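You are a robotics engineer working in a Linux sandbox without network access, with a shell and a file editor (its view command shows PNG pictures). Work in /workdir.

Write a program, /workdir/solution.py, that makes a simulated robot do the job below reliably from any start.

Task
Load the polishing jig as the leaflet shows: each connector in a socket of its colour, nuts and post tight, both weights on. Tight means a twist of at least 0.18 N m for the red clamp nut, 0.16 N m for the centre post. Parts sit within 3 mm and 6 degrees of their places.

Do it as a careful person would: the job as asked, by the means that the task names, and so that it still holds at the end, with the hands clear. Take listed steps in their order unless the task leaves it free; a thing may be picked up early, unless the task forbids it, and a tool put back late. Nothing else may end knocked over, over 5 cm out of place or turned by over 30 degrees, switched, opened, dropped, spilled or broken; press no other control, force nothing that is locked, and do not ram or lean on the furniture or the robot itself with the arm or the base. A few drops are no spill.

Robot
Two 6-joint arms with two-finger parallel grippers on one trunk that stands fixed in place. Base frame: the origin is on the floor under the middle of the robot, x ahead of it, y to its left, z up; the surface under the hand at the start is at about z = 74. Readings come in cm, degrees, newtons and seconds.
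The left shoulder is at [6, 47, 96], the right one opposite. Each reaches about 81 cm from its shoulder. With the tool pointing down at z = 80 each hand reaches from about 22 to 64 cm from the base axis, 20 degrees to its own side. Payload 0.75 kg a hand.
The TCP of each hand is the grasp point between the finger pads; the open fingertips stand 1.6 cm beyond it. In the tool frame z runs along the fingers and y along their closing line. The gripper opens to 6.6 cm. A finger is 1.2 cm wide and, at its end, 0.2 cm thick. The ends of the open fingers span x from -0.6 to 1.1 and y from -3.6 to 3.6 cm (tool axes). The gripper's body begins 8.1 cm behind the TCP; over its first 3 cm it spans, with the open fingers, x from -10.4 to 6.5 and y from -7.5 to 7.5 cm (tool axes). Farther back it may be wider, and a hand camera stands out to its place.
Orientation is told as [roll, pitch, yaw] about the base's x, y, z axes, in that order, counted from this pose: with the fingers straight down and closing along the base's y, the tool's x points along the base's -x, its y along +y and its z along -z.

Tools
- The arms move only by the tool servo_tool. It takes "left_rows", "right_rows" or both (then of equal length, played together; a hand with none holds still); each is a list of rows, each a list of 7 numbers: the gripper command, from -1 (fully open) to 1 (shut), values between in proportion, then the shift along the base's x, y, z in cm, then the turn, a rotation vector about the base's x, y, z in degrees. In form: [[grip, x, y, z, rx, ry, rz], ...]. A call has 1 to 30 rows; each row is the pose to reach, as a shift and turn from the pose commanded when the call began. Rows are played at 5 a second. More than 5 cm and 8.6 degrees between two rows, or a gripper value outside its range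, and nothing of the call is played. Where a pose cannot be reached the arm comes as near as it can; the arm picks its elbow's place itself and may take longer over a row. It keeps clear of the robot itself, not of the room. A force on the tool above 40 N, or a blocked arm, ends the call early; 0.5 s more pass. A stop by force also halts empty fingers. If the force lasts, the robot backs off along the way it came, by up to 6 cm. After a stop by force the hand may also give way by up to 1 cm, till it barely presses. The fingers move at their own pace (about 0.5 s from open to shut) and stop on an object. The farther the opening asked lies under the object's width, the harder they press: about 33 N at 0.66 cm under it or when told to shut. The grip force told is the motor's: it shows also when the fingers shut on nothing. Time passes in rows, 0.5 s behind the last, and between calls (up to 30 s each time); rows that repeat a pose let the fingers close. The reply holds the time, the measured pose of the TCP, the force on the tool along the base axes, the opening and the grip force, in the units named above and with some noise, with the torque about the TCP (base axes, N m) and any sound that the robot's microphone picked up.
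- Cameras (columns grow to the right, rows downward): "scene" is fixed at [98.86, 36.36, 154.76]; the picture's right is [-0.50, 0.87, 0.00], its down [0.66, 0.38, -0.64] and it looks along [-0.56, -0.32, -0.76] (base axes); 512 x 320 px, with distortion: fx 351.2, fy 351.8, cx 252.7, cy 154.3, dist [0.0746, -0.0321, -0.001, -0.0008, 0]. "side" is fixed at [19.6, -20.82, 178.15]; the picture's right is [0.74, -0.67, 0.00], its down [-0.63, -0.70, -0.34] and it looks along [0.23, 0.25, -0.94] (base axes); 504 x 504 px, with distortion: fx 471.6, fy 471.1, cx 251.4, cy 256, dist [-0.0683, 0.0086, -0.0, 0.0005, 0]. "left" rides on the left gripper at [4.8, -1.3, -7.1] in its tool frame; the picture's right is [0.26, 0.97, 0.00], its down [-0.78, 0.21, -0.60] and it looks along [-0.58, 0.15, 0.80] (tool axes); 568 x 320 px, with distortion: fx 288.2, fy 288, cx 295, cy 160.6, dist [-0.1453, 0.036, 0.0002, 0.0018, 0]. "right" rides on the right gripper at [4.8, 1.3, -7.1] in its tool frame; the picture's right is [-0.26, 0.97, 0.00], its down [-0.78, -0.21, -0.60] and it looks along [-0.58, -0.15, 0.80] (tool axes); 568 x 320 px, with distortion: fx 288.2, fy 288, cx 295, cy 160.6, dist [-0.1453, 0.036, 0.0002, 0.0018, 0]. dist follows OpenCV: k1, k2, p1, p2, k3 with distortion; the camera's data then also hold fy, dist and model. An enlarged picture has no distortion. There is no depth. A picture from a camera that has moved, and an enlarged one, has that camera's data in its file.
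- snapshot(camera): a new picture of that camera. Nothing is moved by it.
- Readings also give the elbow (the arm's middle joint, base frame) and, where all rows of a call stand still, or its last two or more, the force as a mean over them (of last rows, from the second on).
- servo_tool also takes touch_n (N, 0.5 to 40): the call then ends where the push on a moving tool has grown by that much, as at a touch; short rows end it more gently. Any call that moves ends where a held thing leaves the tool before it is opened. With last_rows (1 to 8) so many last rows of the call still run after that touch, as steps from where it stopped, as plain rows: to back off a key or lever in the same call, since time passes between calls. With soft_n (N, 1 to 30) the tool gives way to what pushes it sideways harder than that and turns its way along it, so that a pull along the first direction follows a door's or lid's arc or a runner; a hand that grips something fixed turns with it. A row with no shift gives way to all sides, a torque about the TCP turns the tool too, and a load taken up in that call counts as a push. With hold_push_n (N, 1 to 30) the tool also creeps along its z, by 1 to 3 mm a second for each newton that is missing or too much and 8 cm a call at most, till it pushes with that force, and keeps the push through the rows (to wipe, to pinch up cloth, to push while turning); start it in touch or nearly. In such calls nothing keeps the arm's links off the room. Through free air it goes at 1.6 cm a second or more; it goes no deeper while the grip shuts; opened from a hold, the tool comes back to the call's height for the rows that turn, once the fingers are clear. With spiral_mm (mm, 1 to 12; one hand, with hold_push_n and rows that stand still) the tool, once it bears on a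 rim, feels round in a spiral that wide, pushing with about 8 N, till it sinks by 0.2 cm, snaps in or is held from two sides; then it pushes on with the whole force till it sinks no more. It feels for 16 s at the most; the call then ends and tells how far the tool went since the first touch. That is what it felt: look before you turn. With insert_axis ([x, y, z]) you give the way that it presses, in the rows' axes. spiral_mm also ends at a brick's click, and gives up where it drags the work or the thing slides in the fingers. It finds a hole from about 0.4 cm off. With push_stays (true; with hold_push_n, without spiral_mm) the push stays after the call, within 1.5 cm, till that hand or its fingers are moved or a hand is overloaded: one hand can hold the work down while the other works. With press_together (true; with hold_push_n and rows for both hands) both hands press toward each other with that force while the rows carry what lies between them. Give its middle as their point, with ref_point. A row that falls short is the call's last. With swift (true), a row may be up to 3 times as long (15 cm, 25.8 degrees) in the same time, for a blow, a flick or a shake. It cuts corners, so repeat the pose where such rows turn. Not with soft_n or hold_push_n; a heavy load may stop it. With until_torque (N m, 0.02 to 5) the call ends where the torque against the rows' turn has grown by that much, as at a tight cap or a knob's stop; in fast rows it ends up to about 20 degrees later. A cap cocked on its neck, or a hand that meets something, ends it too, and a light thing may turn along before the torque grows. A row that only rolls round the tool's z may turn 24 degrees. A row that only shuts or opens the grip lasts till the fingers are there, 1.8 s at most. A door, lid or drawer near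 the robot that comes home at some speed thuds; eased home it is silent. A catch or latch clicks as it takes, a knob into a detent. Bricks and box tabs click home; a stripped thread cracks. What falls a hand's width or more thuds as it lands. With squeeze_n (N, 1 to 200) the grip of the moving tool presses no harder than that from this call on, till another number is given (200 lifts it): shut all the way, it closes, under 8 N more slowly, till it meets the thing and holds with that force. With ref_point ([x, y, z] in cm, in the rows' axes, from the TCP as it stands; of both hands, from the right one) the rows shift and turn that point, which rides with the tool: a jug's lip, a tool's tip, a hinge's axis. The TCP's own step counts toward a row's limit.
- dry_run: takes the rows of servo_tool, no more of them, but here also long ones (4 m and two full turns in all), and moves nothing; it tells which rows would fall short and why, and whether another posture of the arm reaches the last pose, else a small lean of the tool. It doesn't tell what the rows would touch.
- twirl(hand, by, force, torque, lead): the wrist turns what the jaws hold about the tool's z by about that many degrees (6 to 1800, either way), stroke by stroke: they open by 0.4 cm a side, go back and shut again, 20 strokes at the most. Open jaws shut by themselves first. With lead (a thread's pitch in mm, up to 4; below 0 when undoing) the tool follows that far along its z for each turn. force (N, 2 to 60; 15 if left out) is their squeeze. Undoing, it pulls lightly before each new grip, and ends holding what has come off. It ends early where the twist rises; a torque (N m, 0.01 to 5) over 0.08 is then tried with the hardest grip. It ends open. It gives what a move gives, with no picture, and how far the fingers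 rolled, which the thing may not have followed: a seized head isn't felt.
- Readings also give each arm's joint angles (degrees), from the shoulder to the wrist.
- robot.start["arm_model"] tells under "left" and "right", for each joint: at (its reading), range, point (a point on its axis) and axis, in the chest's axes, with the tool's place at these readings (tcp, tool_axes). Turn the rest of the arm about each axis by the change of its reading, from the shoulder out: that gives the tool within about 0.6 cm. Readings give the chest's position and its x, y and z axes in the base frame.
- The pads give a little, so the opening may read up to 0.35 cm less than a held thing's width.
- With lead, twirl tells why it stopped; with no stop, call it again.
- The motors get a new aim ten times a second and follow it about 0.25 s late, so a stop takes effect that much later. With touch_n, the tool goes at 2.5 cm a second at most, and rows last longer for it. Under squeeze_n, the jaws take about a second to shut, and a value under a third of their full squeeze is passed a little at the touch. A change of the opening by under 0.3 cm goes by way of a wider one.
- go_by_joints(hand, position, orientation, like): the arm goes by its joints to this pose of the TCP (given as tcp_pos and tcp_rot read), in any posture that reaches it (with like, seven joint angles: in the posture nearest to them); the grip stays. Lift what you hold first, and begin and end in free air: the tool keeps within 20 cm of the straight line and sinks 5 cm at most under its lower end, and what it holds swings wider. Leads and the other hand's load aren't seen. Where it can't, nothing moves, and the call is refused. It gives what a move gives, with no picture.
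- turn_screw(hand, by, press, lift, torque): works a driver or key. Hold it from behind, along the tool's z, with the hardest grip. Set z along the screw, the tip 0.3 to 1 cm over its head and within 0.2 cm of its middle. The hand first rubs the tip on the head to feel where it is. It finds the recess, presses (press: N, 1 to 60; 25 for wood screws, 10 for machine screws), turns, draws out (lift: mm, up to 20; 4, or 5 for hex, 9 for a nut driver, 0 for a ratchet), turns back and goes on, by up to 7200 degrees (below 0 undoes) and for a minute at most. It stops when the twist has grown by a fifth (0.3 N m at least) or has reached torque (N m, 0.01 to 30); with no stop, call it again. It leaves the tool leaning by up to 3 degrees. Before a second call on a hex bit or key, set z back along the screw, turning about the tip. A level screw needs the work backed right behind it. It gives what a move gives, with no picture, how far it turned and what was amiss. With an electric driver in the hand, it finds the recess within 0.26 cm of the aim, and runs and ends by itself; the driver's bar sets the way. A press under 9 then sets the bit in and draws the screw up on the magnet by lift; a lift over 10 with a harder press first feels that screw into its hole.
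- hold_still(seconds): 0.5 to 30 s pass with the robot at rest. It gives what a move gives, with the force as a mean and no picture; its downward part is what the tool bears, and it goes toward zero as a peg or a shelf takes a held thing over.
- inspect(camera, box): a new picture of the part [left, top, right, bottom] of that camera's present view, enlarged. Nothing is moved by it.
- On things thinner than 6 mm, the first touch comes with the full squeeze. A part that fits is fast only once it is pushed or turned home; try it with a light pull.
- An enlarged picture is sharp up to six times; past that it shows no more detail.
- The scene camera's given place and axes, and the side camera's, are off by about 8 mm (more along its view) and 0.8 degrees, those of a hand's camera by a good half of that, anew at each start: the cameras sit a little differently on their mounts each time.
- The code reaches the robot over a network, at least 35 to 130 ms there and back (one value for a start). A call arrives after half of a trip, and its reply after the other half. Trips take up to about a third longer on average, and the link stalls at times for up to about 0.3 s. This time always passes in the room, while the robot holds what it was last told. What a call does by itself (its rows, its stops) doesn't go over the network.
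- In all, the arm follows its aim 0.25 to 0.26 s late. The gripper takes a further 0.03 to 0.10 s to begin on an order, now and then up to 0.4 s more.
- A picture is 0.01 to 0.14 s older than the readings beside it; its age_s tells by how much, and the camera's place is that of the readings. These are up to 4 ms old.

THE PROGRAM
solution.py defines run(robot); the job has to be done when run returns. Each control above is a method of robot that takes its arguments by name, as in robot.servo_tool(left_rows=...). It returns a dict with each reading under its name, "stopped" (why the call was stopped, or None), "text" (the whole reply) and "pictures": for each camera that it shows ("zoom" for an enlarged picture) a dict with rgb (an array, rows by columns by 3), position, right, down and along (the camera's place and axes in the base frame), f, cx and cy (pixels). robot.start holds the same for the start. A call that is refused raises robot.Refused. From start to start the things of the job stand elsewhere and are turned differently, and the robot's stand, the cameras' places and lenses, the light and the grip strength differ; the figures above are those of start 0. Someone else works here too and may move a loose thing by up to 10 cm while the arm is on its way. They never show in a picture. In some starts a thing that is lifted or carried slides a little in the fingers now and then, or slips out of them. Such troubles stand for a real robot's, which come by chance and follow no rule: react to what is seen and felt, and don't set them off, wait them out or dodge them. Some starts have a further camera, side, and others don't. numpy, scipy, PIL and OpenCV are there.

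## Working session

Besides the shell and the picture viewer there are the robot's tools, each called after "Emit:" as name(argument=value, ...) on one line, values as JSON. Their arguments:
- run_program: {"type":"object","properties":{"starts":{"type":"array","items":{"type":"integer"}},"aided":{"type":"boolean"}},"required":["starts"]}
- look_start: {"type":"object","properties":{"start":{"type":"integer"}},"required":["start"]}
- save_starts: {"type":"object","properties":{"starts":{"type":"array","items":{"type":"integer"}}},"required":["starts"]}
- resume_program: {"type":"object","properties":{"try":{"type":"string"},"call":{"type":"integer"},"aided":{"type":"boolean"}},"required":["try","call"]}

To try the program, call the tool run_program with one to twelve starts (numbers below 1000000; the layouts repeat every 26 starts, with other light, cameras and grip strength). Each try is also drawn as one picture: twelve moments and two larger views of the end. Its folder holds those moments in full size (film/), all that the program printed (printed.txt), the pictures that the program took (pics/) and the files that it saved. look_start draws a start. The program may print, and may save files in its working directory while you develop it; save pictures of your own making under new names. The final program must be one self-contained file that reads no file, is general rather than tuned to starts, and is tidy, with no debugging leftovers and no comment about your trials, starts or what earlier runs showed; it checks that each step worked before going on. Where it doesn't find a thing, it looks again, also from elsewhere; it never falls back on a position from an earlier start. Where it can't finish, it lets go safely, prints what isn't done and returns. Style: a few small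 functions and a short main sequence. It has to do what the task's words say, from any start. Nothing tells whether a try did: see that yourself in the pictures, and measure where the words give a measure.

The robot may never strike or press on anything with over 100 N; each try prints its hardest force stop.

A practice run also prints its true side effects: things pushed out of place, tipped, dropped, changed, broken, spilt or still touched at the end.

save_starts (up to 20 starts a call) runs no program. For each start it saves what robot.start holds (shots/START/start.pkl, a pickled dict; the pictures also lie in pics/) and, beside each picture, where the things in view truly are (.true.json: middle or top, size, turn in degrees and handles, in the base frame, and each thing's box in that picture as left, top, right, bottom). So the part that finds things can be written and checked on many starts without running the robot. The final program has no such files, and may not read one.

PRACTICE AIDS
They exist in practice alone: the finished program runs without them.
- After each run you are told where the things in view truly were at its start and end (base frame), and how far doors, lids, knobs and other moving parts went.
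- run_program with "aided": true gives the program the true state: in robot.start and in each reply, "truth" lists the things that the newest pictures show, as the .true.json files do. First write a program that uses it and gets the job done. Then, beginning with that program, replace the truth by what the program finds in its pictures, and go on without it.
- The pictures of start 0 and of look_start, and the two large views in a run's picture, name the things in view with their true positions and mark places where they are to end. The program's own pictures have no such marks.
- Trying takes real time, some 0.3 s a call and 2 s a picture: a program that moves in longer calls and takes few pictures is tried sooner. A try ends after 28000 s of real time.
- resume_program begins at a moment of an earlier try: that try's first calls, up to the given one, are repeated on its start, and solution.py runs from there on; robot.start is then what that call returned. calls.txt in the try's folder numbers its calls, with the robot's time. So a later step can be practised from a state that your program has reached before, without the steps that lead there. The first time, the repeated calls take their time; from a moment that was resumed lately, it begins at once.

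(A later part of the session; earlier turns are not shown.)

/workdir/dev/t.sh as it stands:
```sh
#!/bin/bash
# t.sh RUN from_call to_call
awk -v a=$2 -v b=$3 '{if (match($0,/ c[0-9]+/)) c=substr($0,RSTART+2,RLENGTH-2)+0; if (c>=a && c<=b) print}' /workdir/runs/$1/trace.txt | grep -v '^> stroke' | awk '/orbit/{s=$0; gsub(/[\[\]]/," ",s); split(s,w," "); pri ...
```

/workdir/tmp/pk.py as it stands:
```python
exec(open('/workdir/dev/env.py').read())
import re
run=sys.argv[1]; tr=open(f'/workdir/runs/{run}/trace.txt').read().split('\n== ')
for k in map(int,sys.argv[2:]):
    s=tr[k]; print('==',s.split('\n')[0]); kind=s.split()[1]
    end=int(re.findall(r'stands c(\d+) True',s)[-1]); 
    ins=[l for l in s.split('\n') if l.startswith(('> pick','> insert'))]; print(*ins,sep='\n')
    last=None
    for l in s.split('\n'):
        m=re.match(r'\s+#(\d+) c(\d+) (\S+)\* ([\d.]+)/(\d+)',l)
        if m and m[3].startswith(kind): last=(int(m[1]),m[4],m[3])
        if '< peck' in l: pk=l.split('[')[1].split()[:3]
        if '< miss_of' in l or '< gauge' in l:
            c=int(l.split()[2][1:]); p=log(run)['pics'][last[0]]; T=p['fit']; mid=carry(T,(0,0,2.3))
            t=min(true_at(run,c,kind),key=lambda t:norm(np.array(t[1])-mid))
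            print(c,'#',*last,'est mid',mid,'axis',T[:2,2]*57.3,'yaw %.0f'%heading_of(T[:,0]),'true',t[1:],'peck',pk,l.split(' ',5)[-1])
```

```bash
cd /workdir; python3 tmp/pk.py 031_start55 2 | cut -c1-200; dev/t.sh 031_start55 170 240 | head -60
```

```text
== a blue connector c170 tNone
> pick c170 left blue az255 sl40 [47.25 18.29 74.57] tilt 0
> insert c181 a blue connector az-1
> pick c433 left blue az45 sl40 [36.43  0.25 74.  ] tilt 0
> insert c443 a blue connector az-135
196 # 114 0.77 blue* est mid [60.66  5.02 79.46] axis [-1.53  0.08] yaw 92 true ([59.8, 3.9, 79.4], 1, -88.0) peck ['0.02', '-0.08', '-0.07'] [0.05 1.09]
207 # 120 0.78 blue* est mid [60.79  5.11 79.49] axis [ 1.04 -0.41] yaw 92 true ([59.9, 4.0, 79.4], 1, -89.0) peck ['0.07', '0.02', '0.01'] [0.09 1.11]
219 # 126 0.83 blue* est mid [60.61  5.15 79.51] axis [-0.01 -0.57] yaw 91 true ([59.7, 4.0, 79.5], 0, -89.0) peck ['-0.07', '0.07', '0.02'] [0.15 1.14]
229 # 132 0.77 blue* est mid [60.69  5.14 79.53] axis [ 0.36 -0.45] yaw 92 true ([59.8, 4.0, 79.5], 1, -89.0) peck ['0.04', '0.01', '0.05'] [0.1  1.15]
240 # 138 0.83 blue* est mid [60.58  4.99 79.5 ] axis [-0.28 -0.12] yaw 90 true ([59.7, 3.9, 79.5], 0, -90.0) peck ['-0.12', '-0.02', '0.02'] [0.13 1.12]
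254 # 144 0.77 blue* est mid [60.81  5.13 79.51] axis [ 0.67 -0.57] yaw 91 true ([59.9, 4.0, 79.5], 0, -89.0) peck ['0.05', '-0.02', '0.05'] [0.12 1.13]
266 # 150 0.80 blue* est mid [60.54  5.12 79.53] axis [ 0.47 -0.92] yaw 92 true ([59.7, 4.0, 79.5], 1, -89.0) peck ['-0.07', '0.09', '0.1'] [0.2  1.16]
275 # 156 0.78 blue* est mid [60.96  4.91 79.63] axis [0.9 0.1] yaw 92 true ([60.1, 3.8, 79.6], 1, -89.0) peck ['0.16', '-0.13', '0.15'] [0.27 1.25]
287 # 162 0.81 blue* est mid [60.66  5.17 79.56] axis [ 0.4  -0.16] yaw 91 true ([59.8, 4.0, 79.5], 1, -89.0) peck ['0.02', '-0.03', '0.06'] [0.13 1.18]
304 # 168 0.80 blue* est mid [60.65  4.99 79.45] axis [-0.27 -0.31] yaw 92 true ([59.8, 3.9, 79.4], 0, -89.0) peck ['0.04', '0.04', '-0.08'] [0.07 1.07]
316 # 174 0.76 blue* est mid [61.01  5.06 79.64] axis [-0.43 -0.03] yaw 91 true ([60.1, 3.9, 79.6], 0, -90.0) peck ['0.19', '-0.07', '0.14'] [0.32 1.27]
329 # 180 0.81 blue* est mid [60.57  5.17 79.52] axis [ 0.48 -0.21] yaw 91 true ([59.7, 4.0, 79.5], 1, -89.0) peck ['0.03', '0.03', '0.06'] [0.2  1.14]
341 # 186 0.80 blue* est mid [60.76  4.96 79.46] axis [-0.47 -0.32] yaw 91 true ([59.9, 3.8, 79.4], 0, -89.0) peck ['-0.01', '0.04', '-0.02'] [0.12 1.08]
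353 # 192 0.76 blue* est mid [60.79  5.13 79.49] axis [ 0.53 -0.23] yaw 90 true ([59.9, 4.0, 79.5], 1, -90.0) peck ['0.03', '-0.11', '0.01'] [0.1  1.12]
365 # 198 0.78 blue* est mid [60.5   4.95 79.58] axis [-0.39 -0.01] yaw 90 true ([59.6, 3.8, 79.6], 0, -90.0) peck ['-0.01', '-0.02', '0.11'] [0.21 1.2 ]
382 # 204 0.67 blue* est mid [60.86  5.12 79.51] axis [ 3.44 -1.11] yaw 90 true ([60.0, 4.0, 79.5], 1, -89.0) peck ['-0.02', '0.12', '0.02'] [0.11 1.14]
393 # 210 0.82 blue* est mid [60.62  5.16 79.52] axis [-0.51  0.04] yaw 91 true ([59.8, 4.0, 79.5], 0, -90.0) peck ['0.04', '-0.07', '0.05'] [0.12 1.15]
466 # 240 0.88 blue* est mid [60.71  5.01 79.41] axis [-0.72  0.29] yaw -90 true ([59.8, 3.9, 79.4], 2, -90.0) peck ['0.01', '0.01', '-0.14'] [0.03 0.98]
478 # 243 0.88 blue* est mid [60.73  4.98 78.49] axis [-0.44  0.28] yaw -88 true ([59.8, 3.9, 78.5], 0, -89.0) peck ['0.01', '0.01', '-0.14'] 0.04
 #101 c170 blue** 0.85/359 [0.03 -0.01 0.03 0.08 -0.1 1.11]
 < gauge c170 0.03
 < stands c170 True
CHECKPOINT s1 170
== a blue connector c170 tNone
 < clearing_leg c170 None
 < next_leg c170 cpu 34
> pick c170 left blue az255 sl40 [47.25 18.29 74.57] tilt 0
 #102 c173 rack* 0.95/298 [0.02 0.02 0.01 -0.2 0.24 -0.08]
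 #103 c174 blue* 0.97/190 [0.11 -0. -0.01 0.2 -0.77 -0.05]
 #104 c176 blue* 0.97/177 [0.03 -0.02 -0. 0. -0.11 0.23]
 #105 c180 rack* 0.88/211 [0.09 -0.14 0.01 -0. -0.08 -0.13]
 #106 c181 blue* 0.88/218 [0.04 -0.02 0.02 -0.6 -1.48 -0.7 ]
> insert c181 a blue connector az-1
 #107 c183 jig* 0.96/718 [0.02 0.01 -0.02 0.02 0.07 0.04]
 #108 c185 jig* 1.00/243 [-0.02 0.05 -0.09 0.07 0.04 -0.06]
 #109 c186 blue* 0.89/219 [-0.02 0.01 0. 0.18 0.02 0.19]
 #110 c187 jig* 0.93/349 [0. -0.05 0.12 -0.14 -0.06 -0.02]
 #111 c187 blue** 0.79/380 [-0.16 0.01 -0.01 0.26 3.38 -0.99]
 < peck c194 [0.02 -0.08 -0.07 -0.35 -0.04 0.01]
 #112 c195 blue* 0.83/189 [0.14 -0. -0. 0.02 -2.03 0.78]
 #113 c196 jig* 0.96/359 [0.01 0.04 0.07 -0.01 0.04 -0.04]
 #114 c196 blue** 0.77/302 [-0.14 0.02 0.05 0.17 0.47 0.94]
 < miss_of c196 [0.05 1.09]
 #115 c198 blue* 0.91/220 [0.11 -0.02 -0.04 -0.21 -0.79 -0.83]
 #116 c199 jig* 0.94/385 [0. 0.02 0.05 0.03 0.05 -0.01]
 #117 c199 blue** 0.81/349 [-0.06 0.01 0.03 0.07 0.18 0.18]
 < peck c205 [0.07 0.02 0.01 0.25 0.11 0.04]
 #118 c206 blue* 0.89/193 [0.09 -0.01 -0.03 -0.02 -0.66 0.22]
 #119 c207 jig* 0.97/304 [0. 0.03 0.05 -0.01 0.02 -0.02]
 #120 c207 blue** 0.78/315 [-0.12 0.01 0.02 0.12 1.46 0.52]
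 < miss_of c207 [0.09 1.11]
 #121 c209 blue* 0.91/220 [0.13 -0.01 -0.02 -0.21 -1.93 -0.47]
 #122 c210 jig* 0.96/310 [0. 0.01 0.02 0.02 -0.01 0.01]
 #123 c210 blue** 0.77/361 [-0.1 0.01 -0. 0.16 1.84 -0.13]
 < peck c217 [-0.07 0.07 0.02 0.37 0.03 0.21]
 #124 c218 blue* 0.87/206 [0.08 -0. -0.02 0.06 -0.74 0.12]
 #125 c219 jig* 0.98/341 [0. 0.01 0.02 0.01 0.04 -0.01]
 #126 c219 blue** 0.83/345 [-0.09 0.01 0.03 0.1 0.58 0.19]
 < miss_of c219 [0.15 1.14]
 #127 c221 blue* 0.91/219 [0.13 -0.03 -0.01 -0.48 -1.83 -0.22]
 #128 c222 jig* 0.95/371 [-0. 0. 0.01 0.04 0.03 0. ]
 #129 c222 blue** 0.79/351 [-0.11 0.01 0.02 0.16 1.16 -0.34]
 < peck c227 [0.04 0.01 0.05 0.04 0.31 0.02]
 #130 c228 blue* 0.88/203 [0.09 -0. -0.03 0.01 -0.78 0.49]
 #131 c229 jig* 0.98/309 [0. 0.01 0.02 -0.01 0.02 -0.01]
 #132 c229 blue** 0.77/323 [-0.11 0.03 0.04 0.39 0.73 0.56]
 < miss_of c229 [0.1 1.15]
 #133 c231 blue* 0.92/220 [0.13 -0.03 -0.03 -0.54 -1.61 -0.64]
 #134 c232 jig* 0.94/334 [-0. -0. 0. 0.04 -0. 0. ]
 #135 c232 blue** 0.78/359 [-0.08 0.01 -0.01 0.19 1.87 0.11]
 < peck c238 [-0.12 -0.02 0.02 0.14 0.04 -0.38]
 #136 c239 blue* 0.91/194 [0.07 -0.01 -0.01 -0.04 -0.95 0.24]
 #137 c240 jig* 0.98/330 [0. 0.02 0.03 -0.01 -0. 0.01]
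 #138 c240 blue** 0.83/323 [-0.09 0.01 0.03 -0.03 0.49 -0.3 ]
 < miss_of c240 [0.13 1.12]
```

```bash
cd /workdir && ls src dev && wc -l src/*.py && cat mk.sh && cat src/a_geo.py src/b_models.py
```

```text
dev:
base0.py
calib.py
calls.py
e1.py
e10.py
e11.py
e12.py
e13.py
e14.py
e15.py
e16.py
e17.py
e2.py
e3.py
e4.py
e5.py
e6.py
e7.py
e8.py
e9.py
ed.py
env.py
env0.py
ev.py
hook.py
kin.py
lay.py
mock.py
models0.py
mont.py
plot.py
show.py
sum.py
t.sh
tr.py
tw.py
viz.py
x0.py
x1.py
x2.py
x3.py

src:
a_geo.py
b_models.py
c_vision.py
d_arm.py
e_eye.py
f_plan.py
g_move.py
h_survey.py
i_skills.py
j_main.py
  208 src/a_geo.py
  122 src/b_models.py
  195 src/c_vision.py
  164 src/d_arm.py
  167 src/e_eye.py
  208 src/f_plan.py
   96 src/g_move.py
  277 src/h_survey.py
  334 src/i_skills.py
  124 src/j_main.py
 1895 total
#!/bin/bash
cat src/*.py dev/hook.py "$@" > solution.py; python3 -m py_compile solution.py
"""Loads the polishing jig: connectors, clamp bars, nuts, centre post, ring weights.

Lengths are in cm, angles in degrees; poses are 4 x 4 matrices in the base frame.
"""
from collections import namedtuple
from contextlib import suppress
from functools import cache
from itertools import product

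import cv2
import numpy as np
from scipy.spatial import ConvexHull, cKDTree
from scipy.spatial.transform import Rotation

TABLE = 74.0
UP = np.array([0.0, 0.0, 1.0])


# ---------------------------------------------------------------- poses

def pose(place=(0, 0, 0), turn=(0, 0, 0)):
    """The pose at a place, turned by a rotation vector."""
    T = np.eye(4)
    T[:3, :3] = cv2.Rodrigues(np.radians(np.asarray(turn, float)))[0]
    T[:3, 3] = place
    return T


def spin(axis, angle):
    """Turns about axis 0, 1 or 2, for one angle or an array of them."""
    a = np.radians(angle)
    i, j = (axis + 1) % 3, (axis + 2) % 3
    T = np.broadcast_to(np.eye(4), np.shape(a) + (4, 4)).copy()
    T[..., i, i] = T[..., j, j] = np.cos(a)
    T[..., j, i], T[..., i, j] = np.sin(a), -np.sin(a)
    return T


def inv(T):
    return np.linalg.inv(T)


def norm(v):
    return np.linalg.norm(v, axis=-1)


def unit(v):
    return v / (norm(v)[..., None] + 1e-12)


def carry(T, points):
    """Points as one pose or an array of poses puts them."""
    points = np.asarray(points, float)
    return points @ np.swapaxes(T[..., :3, :3], -1, -2) + (T[..., None, :3, 3] if T.ndim > 2 else T[:3, 3])


def raised(T, height):
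    return pose(UP * height) @ T


def nudge(T, step):
    """T shifted by step[:3] and turned about its own origin by step[3:], both along the base's axes."""
    out = pose(turn=step[3:]) @ T
    out[:3, 3] = T[:3, 3] + step[:3]
    return out


def gap(A, B):
    """The step that nudges B into A."""
    turn = Rotation.from_matrix(A[..., :3, :3] @ np.swapaxes(B[..., :3, :3], -1, -2)).as_rotvec(degrees=True)
    return np.concatenate([A[..., :3, 3] - B[..., :3, 3], turn], axis=-1)


def lever(arm):
    """Maps a small step about one point to the same step about a point that far from it."""
    M = np.eye(6)
    M[:3, 3:] = np.radians(np.cross(np.eye(3), arm).T)
    return M


def spread(*sigmas):
    return np.diag(np.square(np.array(sigmas, float)))


def heading_of(v):
    return np.degrees(np.arctan2(v[1], v[0]))


def tilt_of(T):
    return np.degrees(np.arccos(np.clip(T[..., 2, 2], -1, 1)))


# ---------------------------------------------------------------- shapes

class Shape:
    """Convex solids with colours, and points along the edges that a camera can find."""

    def __init__(self, pitch=0.12):
        self.pitch = pitch
        self.planes, self.firsts, self.colours = np.zeros((0, 4)), [], np.zeros((0, 3))
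        self.edges, self.rounds, self.skin = np.zeros((0, 7)), [], np.zeros((0, 3))

    def along(self, a, b, pitch):
        count = int(np.ceil(norm(b - a) / pitch))
        return a + np.outer((np.arange(count) + 0.5) / count, b - a)

    def outline(self, corners, drawn=False):
        """Edges through the corners; drawn ones lie flat on a face, as the rims of holes do."""
        corners = np.asarray(corners, float)
        for a, b in zip(corners, corners[1:]):
            points = self.along(a, b, self.pitch)
            self.edges = np.r_[self.edges, np.c_[points, np.tile(np.r_[unit(b - a), drawn], (len(points), 1))]]
        return self

    def circle(self, x, y, z, radius, drawn=False):
        a = np.linspace(0, 2 * np.pi, max(int(2 * np.pi * radius / self.pitch), 16), endpoint=False)
        c, s, o = np.cos(a), np.sin(a), np.zeros(len(a))
        self.edges = np.r_[self.edges, np.c_[x + radius * c, y + radius * s, z + o, -s, c, o, o + drawn]]
        return self

    def solid(self, corners, colour, edged=True):
        corners = np.asarray(corners, float)
        hull = ConvexHull(corners)
        planes = hull.equations[np.unique(hull.equations.round(4) + 0.0, axis=0, return_index=True)[1]]
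        self.firsts.append(len(self.planes))
        self.planes = np.r_[self.planes, planes]
        self.colours = np.r_[self.colours, np.tile(colour, (len(planes), 1))]
        for i, k in product(range(len(hull.simplices)), range(3)):
            j = hull.neighbors[i, k]
            bend = hull.equations[i, :3] @ hull.equations[j, :3]
            if i < j and bend < 0.99:
                a, b = corners[np.delete(hull.simplices[i], k)]
                self.skin = np.r_[self.skin, [a, b], self.along(a, b, max(0.4, 2 * self.pitch))]
                if edged:
                    self.outline([a, b])
        self.skin = np.unique(self.skin.round(2), axis=0)
        self.low, self.high = self.skin.min(axis=0), self.skin.max(axis=0)
        return self

    def box(self, size, z0, colour, at=np.eye(4), edged=True):
        x, y, z = size
        return self.solid(carry(at, list(product((-x / 2, x / 2), (-y / 2, y / 2), (z0, z0 + z)))), colour, edged)

    def round(self, r0, z0, r1, z1, colour, x=0.0, y=0.0, rims=(True, True), sides=True):
        """A cylinder or cone that stands along z."""
        a = np.linspace(0, 2 * np.pi, 12 if max(r0, r1) < 0.7 else 20, endpoint=False)
        ends = ((r0, z0), (r1, z1))
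        self.solid([(x + r * np.cos(t), y + r * np.sin(t), z) for r, z in ends for t in a], colour, False)
        for (r, z), rim in zip(ends, rims):
            if rim:
                self.circle(x, y, z, r)
        if sides:
            self.rounds.append((x, y, r0, z0, r1, z1))
        return self

    def contour(self, eye):
        """Edge points (place, direction, drawn) as seen from eye, with the flanks of round parts."""
        found = [self.edges]
        for x, y, r0, z0, r1, z1 in self.rounds:
            far = np.hypot(eye[0] - x, eye[1] - y)
            radius = r0 + (r1 - r0) * (eye[2] - z0) / (z1 - z0)
            if far > abs(radius) * 1.1:
                for side in (-1, 1):
                    t = np.arctan2(eye[1] - y, eye[0] - x) + side * np.arccos(radius / far)
                    a, b = (np.array([x + r * np.cos(t), y + r * np.sin(t), z]) for r, z in ((r0, z0), (r1, z1)))
                    points = self.along(a, b, self.pitch)
                    found.append(np.c_[points, np.tile(np.r_[unit(b - a), 0], (len(points), 1))])
        return np.concatenate(found)

    def cast(self, eye, rays):
        """For each ray from eye: how far along it the shape is met (inf for never), and on which plane."""
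        slope = (rays @ self.planes[:, :3].T).astype(np.float32)
        slope[slope == 0] = 1e-9
        t = -(self.planes @ np.r_[eye, 1]).astype(np.float32) / slope
        entering = np.where(slope < 0, t, -np.inf)
        enter = np.maximum.reduceat(entering, self.firsts, axis=1)
        leave = np.minimum.reduceat(np.where(slope > 0, t, np.inf), self.firsts, axis=1)
        depth = np.where((enter < leave) & (enter > 0), enter, np.inf).min(axis=1)
        return depth, (entering == depth[:, None]).argmax(axis=1)

    def clearance(self, points):
        """How far each point lies outside the shape, at least (negative inside)."""
        outside = np.maximum(self.low - points, points - self.high)
        outside = np.maximum(np.maximum(outside[..., 0], outside[..., 1]), outside[..., 2])
        near = outside < 2
        beyond = points[near] @ self.planes[:, :3].T + self.planes[:, 3]
        outside[near] = np.maximum(np.maximum.reduceat(beyond, self.firsts, axis=1).min(axis=1), outside[near])
        return outside


class Thing:
    """A shape at a pose T. One that has a base moves with it."""

    def __init__(self, shape, T, kind=None, base=None):
        self.shape, self.kind, self.base, self.cleared = shape, kind, base, False
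        self.T = T

    @property
    def T(self):
        return self.base.T @ self.local if self.base else self.local

    @T.setter
    def T(self, T):
        self.local = inv(self.base.T) @ T if self.base else T

    def rest_on(self, base):
        T, self.base = self.T, base
        self.T = T


# ---------------------------------------------------------------- the things of the job

GREEN, WHITE = np.array([0.23, 0.5, 0.39]), np.array([0.85, 0.85, 0.83])
BLACK, RED, GOLD = np.array([0.14, 0.14, 0.15]), np.array([0.85, 0.1, 0.1]), np.array([0.9, 0.75, 0.3])
MIRROR = np.full(3, np.nan)
PLASTIC = {"blue": np.array([0.15, 0.22, 0.8]), "beige": np.array([0.85, 0.73, 0.5]),
           "teal": np.array([0.1, 0.62, 0.62])}

PLATE_TOP = TABLE + 2.2
STATIONS = {colour: spin(2, 120 * k) @ pose((3.8, 0, 0)) @ spin(2, 90) for k, colour in enumerate(PLASTIC)}
SOCKETS = [pose((x, 0, 0)) for x in (-1.9, 1.9)]
HOLDERS = [pose((x, y, 0.6)) for x, y in product((-3.6, 0, 3.6), (-2, 2))]


def rectangle(x, y, z):
    return np.array([(-x, -y, z), (x, -y, z), (x, y, z), (-x, y, z), (-x, -y, z)]) * [0.5, 0.5, 1]


def jig_shape():
    """The plate in its nest; the origin is the middle of its top, with the blue station along x."""
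    rim = [carry(spin(2, a), (6.4, 0, 0)) for a in range(30, 391, 60)]
    shape = Shape(0.15).solid([p - UP * z for p in rim[:6] for z in (0, 1.2)], WHITE, False).outline(rim)
    shape.box((15, 15, 1), -2.2, BLACK, edged=False).box((2.4, 19.6, 0.7), -2.2, BLACK, edged=False)
    for colour, station in STATIONS.items():
        for socket in SOCKETS:
            shape.box((1.57, 1.41, 1.1), 0, PLASTIC[colour], station @ socket)
            shape.outline(carry(station @ socket, rectangle(1.19, 1.03, 1.1)), drawn=True)
        x, y = station[:2, 3]
        shape.round(0.28, 0, 0.28, 3.78, MIRROR, x, y, (False, False)).circle(x, y, 3.87, 0.2, drawn=True)
    return shape.round(0.39, 0, 0.39, 0.5, MIRROR, rims=(False, False))


def rack_shape():
    shape = Shape(0.15).box((12.3, 8.9, 0.6), 0, WHITE)
    for holder in HOLDERS:
        shape.box((1.62, 1.45, 0.8), 0, WHITE * 0.9, holder)
    return shape


def connector_shape(colour):
    shape = Shape(0.07).box((0.917, 0.755, 1.27), 0, colour).box((0.981, 0.811, 1.186), 1.27, colour)
    shape.round(0.265, 2.456, 0.265, 3.27, MIRROR, rims=(False, False))
    shape.round(0.265, 3.27, 0.154, 4.59, MIRROR, rims=(False, False))
    return shape.round(0.154, 4.59, 0.154, 4.6, WHITE, rims=(False, True), sides=False)


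def bar_shape():
    shape = Shape(0.1).box((5.6, 1.8, 0.8), 0, BLACK)
    for (x, radius), z in product(((-1.9, 0.345), (0, 0.375), (1.9, 0.345)), (0, 0.8)):
        shape.circle(x, 0, z, radius, drawn=True)
    return shape


def nut_shape():
    shape = Shape(0.09).round(0.79, 0.02, 0.79, 0.22, RED).round(0.54, 0.22, 0.54, 1.87, RED, rims=(False, False))
    return shape.round(1.28, 1.87, 1.28, 2.8, RED).round(1.28, 2.8, 1.2, 2.9, RED, rims=(False, True), sides=False)


def post_shape():
    shape = Shape(0.12).round(0.89, 0, 0.89, 1.07, MIRROR).round(0.89, 1.07, 0.8, 1.22, MIRROR, rims=(False, True))
    shape.round(0.8, 1.22, 0.8, 6.76, MIRROR, rims=(False, False)).round(1.49, 6.76, 1.49, 7.68, MIRROR)
    shape.round(1.49, 7.68, 1.38, 7.78, WHITE, rims=(False, True), sides=False)
    shape.round(0.48, 7.78, 0.48, 11.25, MIRROR, rims=(False, False))
    return shape.round(0.48, 11.25, 0.28, 11.6, MIRROR, rims=(False, True), sides=False)


def weight_shape():
    shape = Shape(0.14).round(2.39, 0.06, 2.39, 1.32, MIRROR, rims=(True, False))
    shape.round(2.39, 1.32, 2.36, 1.37, GOLD, rims=(False, True), sides=False)
    return shape.circle(0, 0, 1.37, 0.64, drawn=True).circle(0, 0, 0.06, 0.64, drawn=True)


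def board_shape(length, width, pins):
    shape = Shape(0.2).box((length, width, 0.6), 0, WHITE)
    for x, radius, top in pins:
        shape.round(radius, 0.6, radius, top, WHITE, x, rims=(False, False), sides=False)
    return shape


def leaflet_shape():
    """The sheet and its prop; the origin is the middle of its lower edge."""
    face = [(15, -21, 26.6), (0, -21, 0), (0, 21, 0), (15, 21, 26.6)]
    return Shape(0.4).solid(face + [(19, y, z) for _, y, z in face], WHITE, False).outline(face)


STAND = Thing(Shape(0.5).box((30, 130, 10), 0, BLACK), pose((5, 0, TABLE)), "stand")
SHAPES = {"jig": jig_shape(), "leaflet": leaflet_shape(), "rack": rack_shape(),
          "nut rest": board_shape(16.4, 4.8, [(x, 0.25, 1.3) for x in (-5.8, 0, 5.8)]),
          "post rest": board_shape(5, 5, [(0, 0.35, 1.6)]),
          "bar": bar_shape(), "nut": nut_shape(), "post": post_shape(), "weight": weight_shape(),
          **{name: connector_shape(colour) for name, colour in PLASTIC.items()}}


# ---------------------------------------------------------------- the gripper, in its tool frame

OPEN = 6.6
TIP = np.array([0.34, 0, 1.55])


@cache
def jaws(opening):
    """Both fingers at an opening, which is best rounded to a tenth of a millimetre."""
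    tip = np.array([(x, y, TIP[2]) for x in (-0.17, 0.85) for y in (0, 0.16)])
    root = np.array([(-2.35, 0.605, -5.65), (-2.35, 3.0, -5.65), (1.97, 0.437, -3.65), (1.97, 2.27, -3.65)])
    slide = np.array([(x, y, z) for y in (0.5, 2.7)
                      for x, z in ((-2.4, -7.5), (-2.4, -5.6), (2, -3.65), (3.05, -4.8), (3.05, -5.8), (2, -7.5))])
    shape = Shape(0.08)
    for side in (-1, 1):
        ends, starts, carriage = ((part + (0, opening / 2, 0)) * (1, side, 1) for part in (tip, root, slide))
        shape.solid(np.r_[ends, starts], BLACK, False).solid(carriage, BLACK, False).outline(ends[[0, 2, 3, 1]])
        for k in (0, 2, 3):
            shape.outline([ends[k], ends[k] + (starts[k] - ends[k]) * 3.5 / (ends[k, 2] - starts[k, 2])])
    return shape


def palm_shape(side):
    """Rail, wrist and both cameras."""
    shape = Shape(0.3).box((4.4, 15, 3.2), -10.6, BLACK, edged=False).box((6.5, 7, 13), -23, BLACK, edged=False)
    shape.box((5, 4.6, 4.4), -13.8, BLACK, pose((-7.9, 0, 0)), False)
    return shape.box((4.6, 2.2, 2.2), -8.8, BLACK, pose((4.3, 1.4 * side, 0)), False)
```

```bash
cd /workdir && cat src/i_skills.py
```

```text
# ---------------------------------------------------------------- taking and leaving parts

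PLAY = spread(0.12, 0.12, 0.08, 0.2, 0.2, 0.6)
SLID = spread(0.3, 0.3, 0.03, 0.5, 0.5, 3)
KNOCKED = spread(0.5, 0.5, 0.2, 8, 8, 10)


def locate(hand, part, things):
    """Correct a loose part's pose from a new picture, first that of the rack if it stands in one."""
    rack = part.base
    if rack and not hand.spot(rack, hand.unsure(rack.T) + SLID, things):
        raise Trouble("the rack is not where it was")
    doubt = spread(0.08, 0.08, 0.03, 0.5, 0.5, 2) if rack else hand.unsure(part.T) + SLID
    if not hand.spot(part, doubt, things, KNOCKED):
        raise Trouble("the part is not where it was")


def reach_for(hand, part, grasp, span, things):
    """Shut the fingers on a part with a grasp that follows it. Tells False if it lies too differently for that."""
    planned = part.T
    set_jaws(hand, gape(span))
    travel(hand, grasp() @ BACK, things)
    locate(hand, part, things)
    if norm(gap(part.T, planned) / (0.8, 0.8, 0.8, 8, 8, 8)) > 1:
        return False
    glide(hand, grasp() @ pose((0, 0, -2.5)))
    if not hand.spot(part, spread(0.05, 0.05, 0.02, 0.3, 0.3, 1), things):
        raise Trouble("the part is not where it was")
    glide(hand, grasp(), 0.6)
    settle(hand, grasp(), pose(TIP))
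    set_jaws(hand, 0)
    return True


def let_go(hand):
    """Open the fingers round the load, and draw them back."""
    if hand.held:
        hand.held.T, hand.held = hand.tool @ hand.hold, None
    set_jaws(hand, gape(hand.width))
    glide(hand, hand.tool @ BACK)


def pick(hand, part, grip, things):
    """Take a part with that grasp. Tells whether the hand has it; one that lifts its rack along is put back."""
    grips, rack = GRIPS[part.kind], part.base
    hand.width, span = grips.widths[grip[0]], grips.spans[grip[0]]
    if not reach_for(hand, part, lambda: tools_for(part, part.T)[grip], span, things):
        return False
    if not hand.holds():
        set_jaws(hand, gape(span))
        glide(hand, hand.tool @ BACK)
        return False
    part.T, start = part.T @ spin(2, grips.skews[grip[0]]), hand.tool
    hand.take(part)
    glide(hand, pose(3 * (part.T[:3, 2] if rack else UP)) @ start, 0.6)
    if rack and tilt_of(hand.sight(rack, hand.unsure(rack.T) + SLID, things, KNOCKED).T) > 5:
        glide(hand, start, 0.6)
        let_go(hand)
        part.rest_on(rack)
        return False
    hand.feel(things)
    return True


def set_down(hand, end, things):
    """Leave the load on the table at that pose."""
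    part, goal = hand.held, lambda height: raised(end @ inv(hand.hold), height)
    travel(hand, goal(3), things)
    hand.feel(things)
    glide(hand, goal(0.5), 0.6)
    settle(hand, goal(0.4), hand.hold)
    hand.tap(1.2)
    let_go(hand)
    if tilt_of(end) > 95:
        part.T = resting(part, carry(end, GRIPS[part.kind].point), heading_of(end[:, 2]), GRIPS[part.kind].lying)
    if not hand.spot(part, SLID, things, KNOCKED):
        raise Trouble("it did not stay where it was put")
    part.cleared = True


def haul(leg, things):
    """Do a rough leg, after which the part lies in some way near its end."""
    hand, part, grasp = leg.hand, leg.part, lambda T: tools_for(leg.mark, T)[leg.grip]
    hand.width, way = GRIPS[leg.mark.kind].widths[0], gap(leg.end, leg.mark.T)[:3]
    if not reach_for(hand, part, lambda: grasp(leg.mark.T), hand.width, things):
        return
    if leg.mark.kind == "hook":
        hand.tap(0.6)
        return hand.follow(hand.true.joints(np.array([pose(s * way - UP) @ hand.tool for s in eased(25)])))
    hand.held, hand.hold = part, inv(hand.tool) @ part.T
    glide(hand, raised(hand.tool, 3), 0.6)
    travel(hand, raised(grasp(leg.end), 3), things)
    glide(hand, raised(grasp(leg.end), 0.3), 0.6)
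    let_go(hand)


# ---------------------------------------------------------------- fitting parts to the jig

PECKS = [np.zeros(3)] * 3 + [carry(spin(2, 137.5 * k), (0.055 * np.sqrt(k), 0, 0)) for k in range(1, 15)]


class Seat(Thing):
    """Where a part belongs, how far above that it first meets the jig, and whether it is screwed down."""

    def __init__(self, name, kind, jig, local, entry):
        super().__init__(SHAPES[kind], jig.T @ local, kind, jig)
        self.name, self.entry, self.threaded, self.part = name, entry, kind in ("nut", "post"), None


def seats_of(jig):
    """All seats, in the leaflet's order."""
    stations = STATIONS.items()
    return [*(Seat(f"a {c} connector", c, jig, at @ socket, 1.1) for c, at in stations for socket in SOCKETS),
            *(Seat(f"the bar on the {c} connectors", "bar", jig, raised(at, 2.46), 2.14) for c, at in stations),
            *(Seat(f"the nut at the {c} connectors", "nut", jig, raised(at, 3.26), 0.6) for c, at in stations),
            Seat("the centre post", "post", jig, np.eye(4), 0.6),
            Seat("the lower weight", "weight", jig, pose(UP * 7.78), 3.82),
            Seat("the upper weight", "weight", jig, pose(UP * 9.18), 2.42)]


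def sight_jig(hand, jig, things, doubt):
    """Correct the jig's pose to where this hand sees it; by more than the doubt only if much of it is in view."""
    fit = hand.sight(jig, doubt, things)
    step = gap(fit.T, jig.T)
    if fit.score > 0.7 and fit.count > (120 if step @ inv(doubt) @ step < 20 else 400):
        jig.T = fit.T


def approach(hand, goal, jig, things):
    """Come to a tool pose over the jig by way of one, further back, from which the jig is seen."""
    behind = -unit((goal() @ hand.mount)[:3, 2] * (1, 1, 0))
    marks = carry(jig.T, jig.shape.edges[::10, :3])
    for far in range(3, 24, 2):
        T = pose(behind * far + UP * 1.5) @ goal()
        if hand.true.room(T) > 2 and hand.camera.shows(marks, T @ hand.mount) > 0.8 \
                and leeway(hand, hand.true.joints(T[None]), things) > 0.8:
            travel(hand, T, things)
            sight_jig(hand, jig, things, PLAY + hand.unsure(jig.T))
            break
    travel(hand, goal(), things)
    sight_jig(hand, jig, things, PLAY / 3)


def peck(hand, goal):
    """Hover with the load just over where the goal puts it, and come down lightly."""
    drift = hand.drift()
    over = pose(drift * 0.2 / drift[2]) @ goal
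    glide(hand, raised(over, 0.1), 0.6)
    settle(hand, over, hand.hold)
    hand.tap(0.65)


def sink(hand, seat):
    """Press the load down till it stays, and longer if that is half way. Tells how far above its seat that is."""
    above, stalls = lambda: gap(hand.tool @ hand.hold, seat.T)[2], 0
    while stalls < (4 if 0.3 < above() < seat.entry - 0.3 else 2):
        height = above()
        aim = max(height - 0.35 - 0.25 * stalls, -0.3 - 0.2 * stalls)
        hand.trim(raised(seat.T @ inv(hand.hold), aim), hand.hold, FINE, pressing=True)
        stalls = stalls + 1 if height - above() < 0.1 else 0
    return above()


def miss_of(hand, seat, things):
    """How far beside and how high above its seat the load is seen."""
    hand.feel(things, seat.base)
    miss = gap(hand.tool @ hand.hold, seat.T)
    return norm(miss[:2]), miss[2]


def slides_home(hand, seat, things):
    """Press a load home if it has entered. Tells whether it is home."""
    aside, above = miss_of(hand, seat, things)
    return above < seat.entry - (0.05 if aside < 0.15 else 0.15) and sink(hand, seat) < 0.3


def catches(hand, seat, things):
    """Turn a load onto its thread if it stands on the stud. Tells whether it stays there; if not, it is turned free."""
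    on_stud = lambda: np.all(np.less(miss_of(hand, seat, things), (0.25, seat.entry + 0.3)))
    if not on_stud():
        return False
    orbit(hand, hand.held, raised(hand.tool, -0.08), -45, 4)
    if on_stud():
        return True
    orbit(hand, hand.held, hand.tool, 60, 4)
    return False


def feel_in(hand, seat, goal, things):
    """Peck round the seat till the load goes on."""
    for aside in PECKS:
        if hand.true.room(goal(seat.entry + 0.9)) < 0.5:
            break
        peck(hand, pose(aside) @ goal(seat.entry))
        if (catches if seat.threaded else slides_home)(hand, seat, things):
            return
        glide(hand, raised(hand.tool, 0.7), 0.6)
        hand.feel(things, seat.base)
    raise Trouble("it would not go on")


def insert(hand, seat, things):
    """Leave the load on its seat. One that slides out of the fingers there is left for a look to judge."""
    jig, part, goal = seat.base, hand.held, lambda height: raised(seat.T @ inv(hand.hold), height)
    approach(hand, lambda: goal(seat.entry + 0.9), jig, things)
    hand.feel(things, jig)
    try:
        feel_in(hand, seat, goal, things)
    except Trouble:
        if hand.holds():
            raise
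    hand.held, seat.part, part.T = None, part, raised(seat.T, seat.entry * seat.threaded)
    part.rest_on(jig)
    let_go(hand)


def gauge(hand, seat, things):
    """How high a seat's part stands over it; None if the part is not seen upright there."""
    part = seat.part
    sight_jig(hand, seat.base, things, PLAY)
    part.T = raised(seat.T, gap(part.T, seat.T)[2])
    views = hand.onlooker.views(seat.base, carry(part.T, part.shape.edges[:, :3]), hand.body() + things)
    fit = hand.sight(part, spread(0.04, 0.04, 0.3, 1.5, 1.5, 2), things, views=views)
    if fit.score < 0.55 or fit.count < 30 or tilt_of(inv(seat.T) @ fit.T) > 5:
        return None
    part.T = raised(seat.T, gap(fit.T, seat.T)[2])
    return gap(fit.T, seat.T)[2]


def stands(hand, seat, things, highest):
    """Whether a seat's part is seen on it, at most so high, with looks from elsewhere if the first leaves doubt."""
    seen = False
    for turn in (None, -40, 40, 0):
        if turn is not None:
            goal = outlook(hand, seat.T[:3, 3], things, turn, 20, 20)
            if goal is None:
                continue
            travel(hand, goal, things)
        height = gauge(hand, seat, things)
        seen = seen or height is not None
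        if height is not None and -0.25 < height < highest:
            return True
    if not (seen and seat.threaded):
        seat.part = None
    return False


# ---------------------------------------------------------------- screwing

# Twists in N m, beyond what the joints' friction shows.
LOADED, TIGHT, HARDEST = 0.08, 0.2, 0.35


def widest_arc(hands, seat, things):
    """Hand and slant for the longest clockwise stroke on a seat's part, and the azimuths where it starts and ends."""
    others, arcs = [thing for thing in things if thing is not seat.part], []
    for hand in hands:
        costs = grasp_costs(hand, seat.part, pose(seat.T[:3, 3]), others)
        tools = pose(seat.T[:3, 3]) @ GRIPS[seat.kind].poses
        costs[(np.abs(hand.true.joints(tools)[..., 5]) > 140) | (hand.true.room(tools) < 4)] = np.inf
        worst = np.maximum.accumulate([np.roll(costs, k, axis=0) for k in range(10)])
        worth = np.where(worst < 7, 15 * np.arange(10)[:, None, None] - 4 * worst, -np.inf)
        steps, azimuth, slant = np.unravel_index(worth.argmax(), worth.shape)
        arcs.append((worth.max(), hand, slant, AZIMUTHS[azimuth], AZIMUTHS[azimuth] - 15 * steps))
    worth, *arc = max(arcs, key=lambda arc: arc[0])
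    if worth < 0:
        raise Trouble("no room to turn it")
    return arc


def orbit(hand, part, start, angle, pace=6):
    """Turn the tool from a pose about the upright through a part. Tells the twist that it then reads."""
    centre = pose(part.T[:3, 3])
    path = centre @ spin(2, np.linspace(0, angle, int(abs(angle) / pace) + 2)[1:]) @ inv(centre) @ start
    hand.follow(hand.true.joints(path)[np.minimum.accumulate(hand.true.room(path)) > -0.5])
    return hand.reply[hand.name + "_torque"][2]


def stroke(hand, part, grasp, idle, step):
    """Grip a part and turn it clockwise in steps, till it is tight or the arc ends. Tells the twists on the way."""
    first = azimuth = max(idle) + 15
    settle(hand, grasp(first), pose(TIP), FINE * 2)
    set_jaws(hand, 0)
    if not hand.holds():
        raise Trouble("the fingers missed it")
    twists = []
    while azimuth - step in idle and max(twists, default=0) < HARDEST:
        twists.append(orbit(hand, part, grasp(azimuth), -step) - idle[azimuth - step])
        azimuth -= step
    set_jaws(hand, gape(hand.width))
    part.T = raised(part.T, (azimuth - first) / 3600)
    orbit(hand, part, grasp(azimuth), first - azimuth, 7)
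    return twists


def screw(hand, seat, slant, first, last, things):
    """Turn a seat's part down its thread, in small steps near the end, till two strokes find it tight."""
    part, peaks = seat.part, []
    grasp = lambda azimuth: pose(part.T[:3, 3]) @ spin(2, azimuth) @ GRIPS[part.kind].poses[0, slant]
    hand.width = GRIPS[part.kind].widths[0]
    set_jaws(hand, gape(hand.width))
    approach(hand, lambda: grasp(first) @ BACK, seat.base, things)
    glide(hand, grasp(first), 0.8)
    idle = {azimuth - 15: orbit(hand, part, grasp(azimuth), -15) for azimuth in range(first, last, -15)}
    orbit(hand, part, grasp(last), first - last, 7)
    for turned in range(0, 3600, first - last):
        if turned % 450 < first - last:
            height = gauge(hand, seat, things)
            if height is not None and height > max(seat.entry + 0.15 - turned / 3600, 0.25):
                raise Trouble("it does not go down its thread")
        twists = stroke(hand, part, grasp, idle, 15 if peaks or gap(part.T, seat.T)[2] < 0.09 else first - last)
        peaks = peaks + [max(twists)] if max(twists) > TIGHT or np.mean(twists) > LOADED else []
        if np.greater(peaks, TIGHT).sum() == 2:
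            break
    else:
        if len(peaks) < 7:
            raise Trouble("it did not get tight")
        print(f"The fingers slip on {seat.name} at about {max(peaks):.2f} N m.")
    glide(hand, hand.tool @ BACK)


def fasten(hands, hand, seat, things):
    """Screw a seat's part down if it is threaded, and make sure that it sits there."""
    if seat.threaded:
        if not stands(hand, seat, things, seat.entry + 0.2):
            raise Trouble("it is not on its thread")
        hand, *arc = widest_arc(hands, seat, things)
        park([other for other in hands if other is not hand], things)
        screw(hand, seat, *arc, things)
    if not stands(hand, seat, things, 0.25):
        raise Trouble("it does not sit right")
    seat.part.T = seat.T
```

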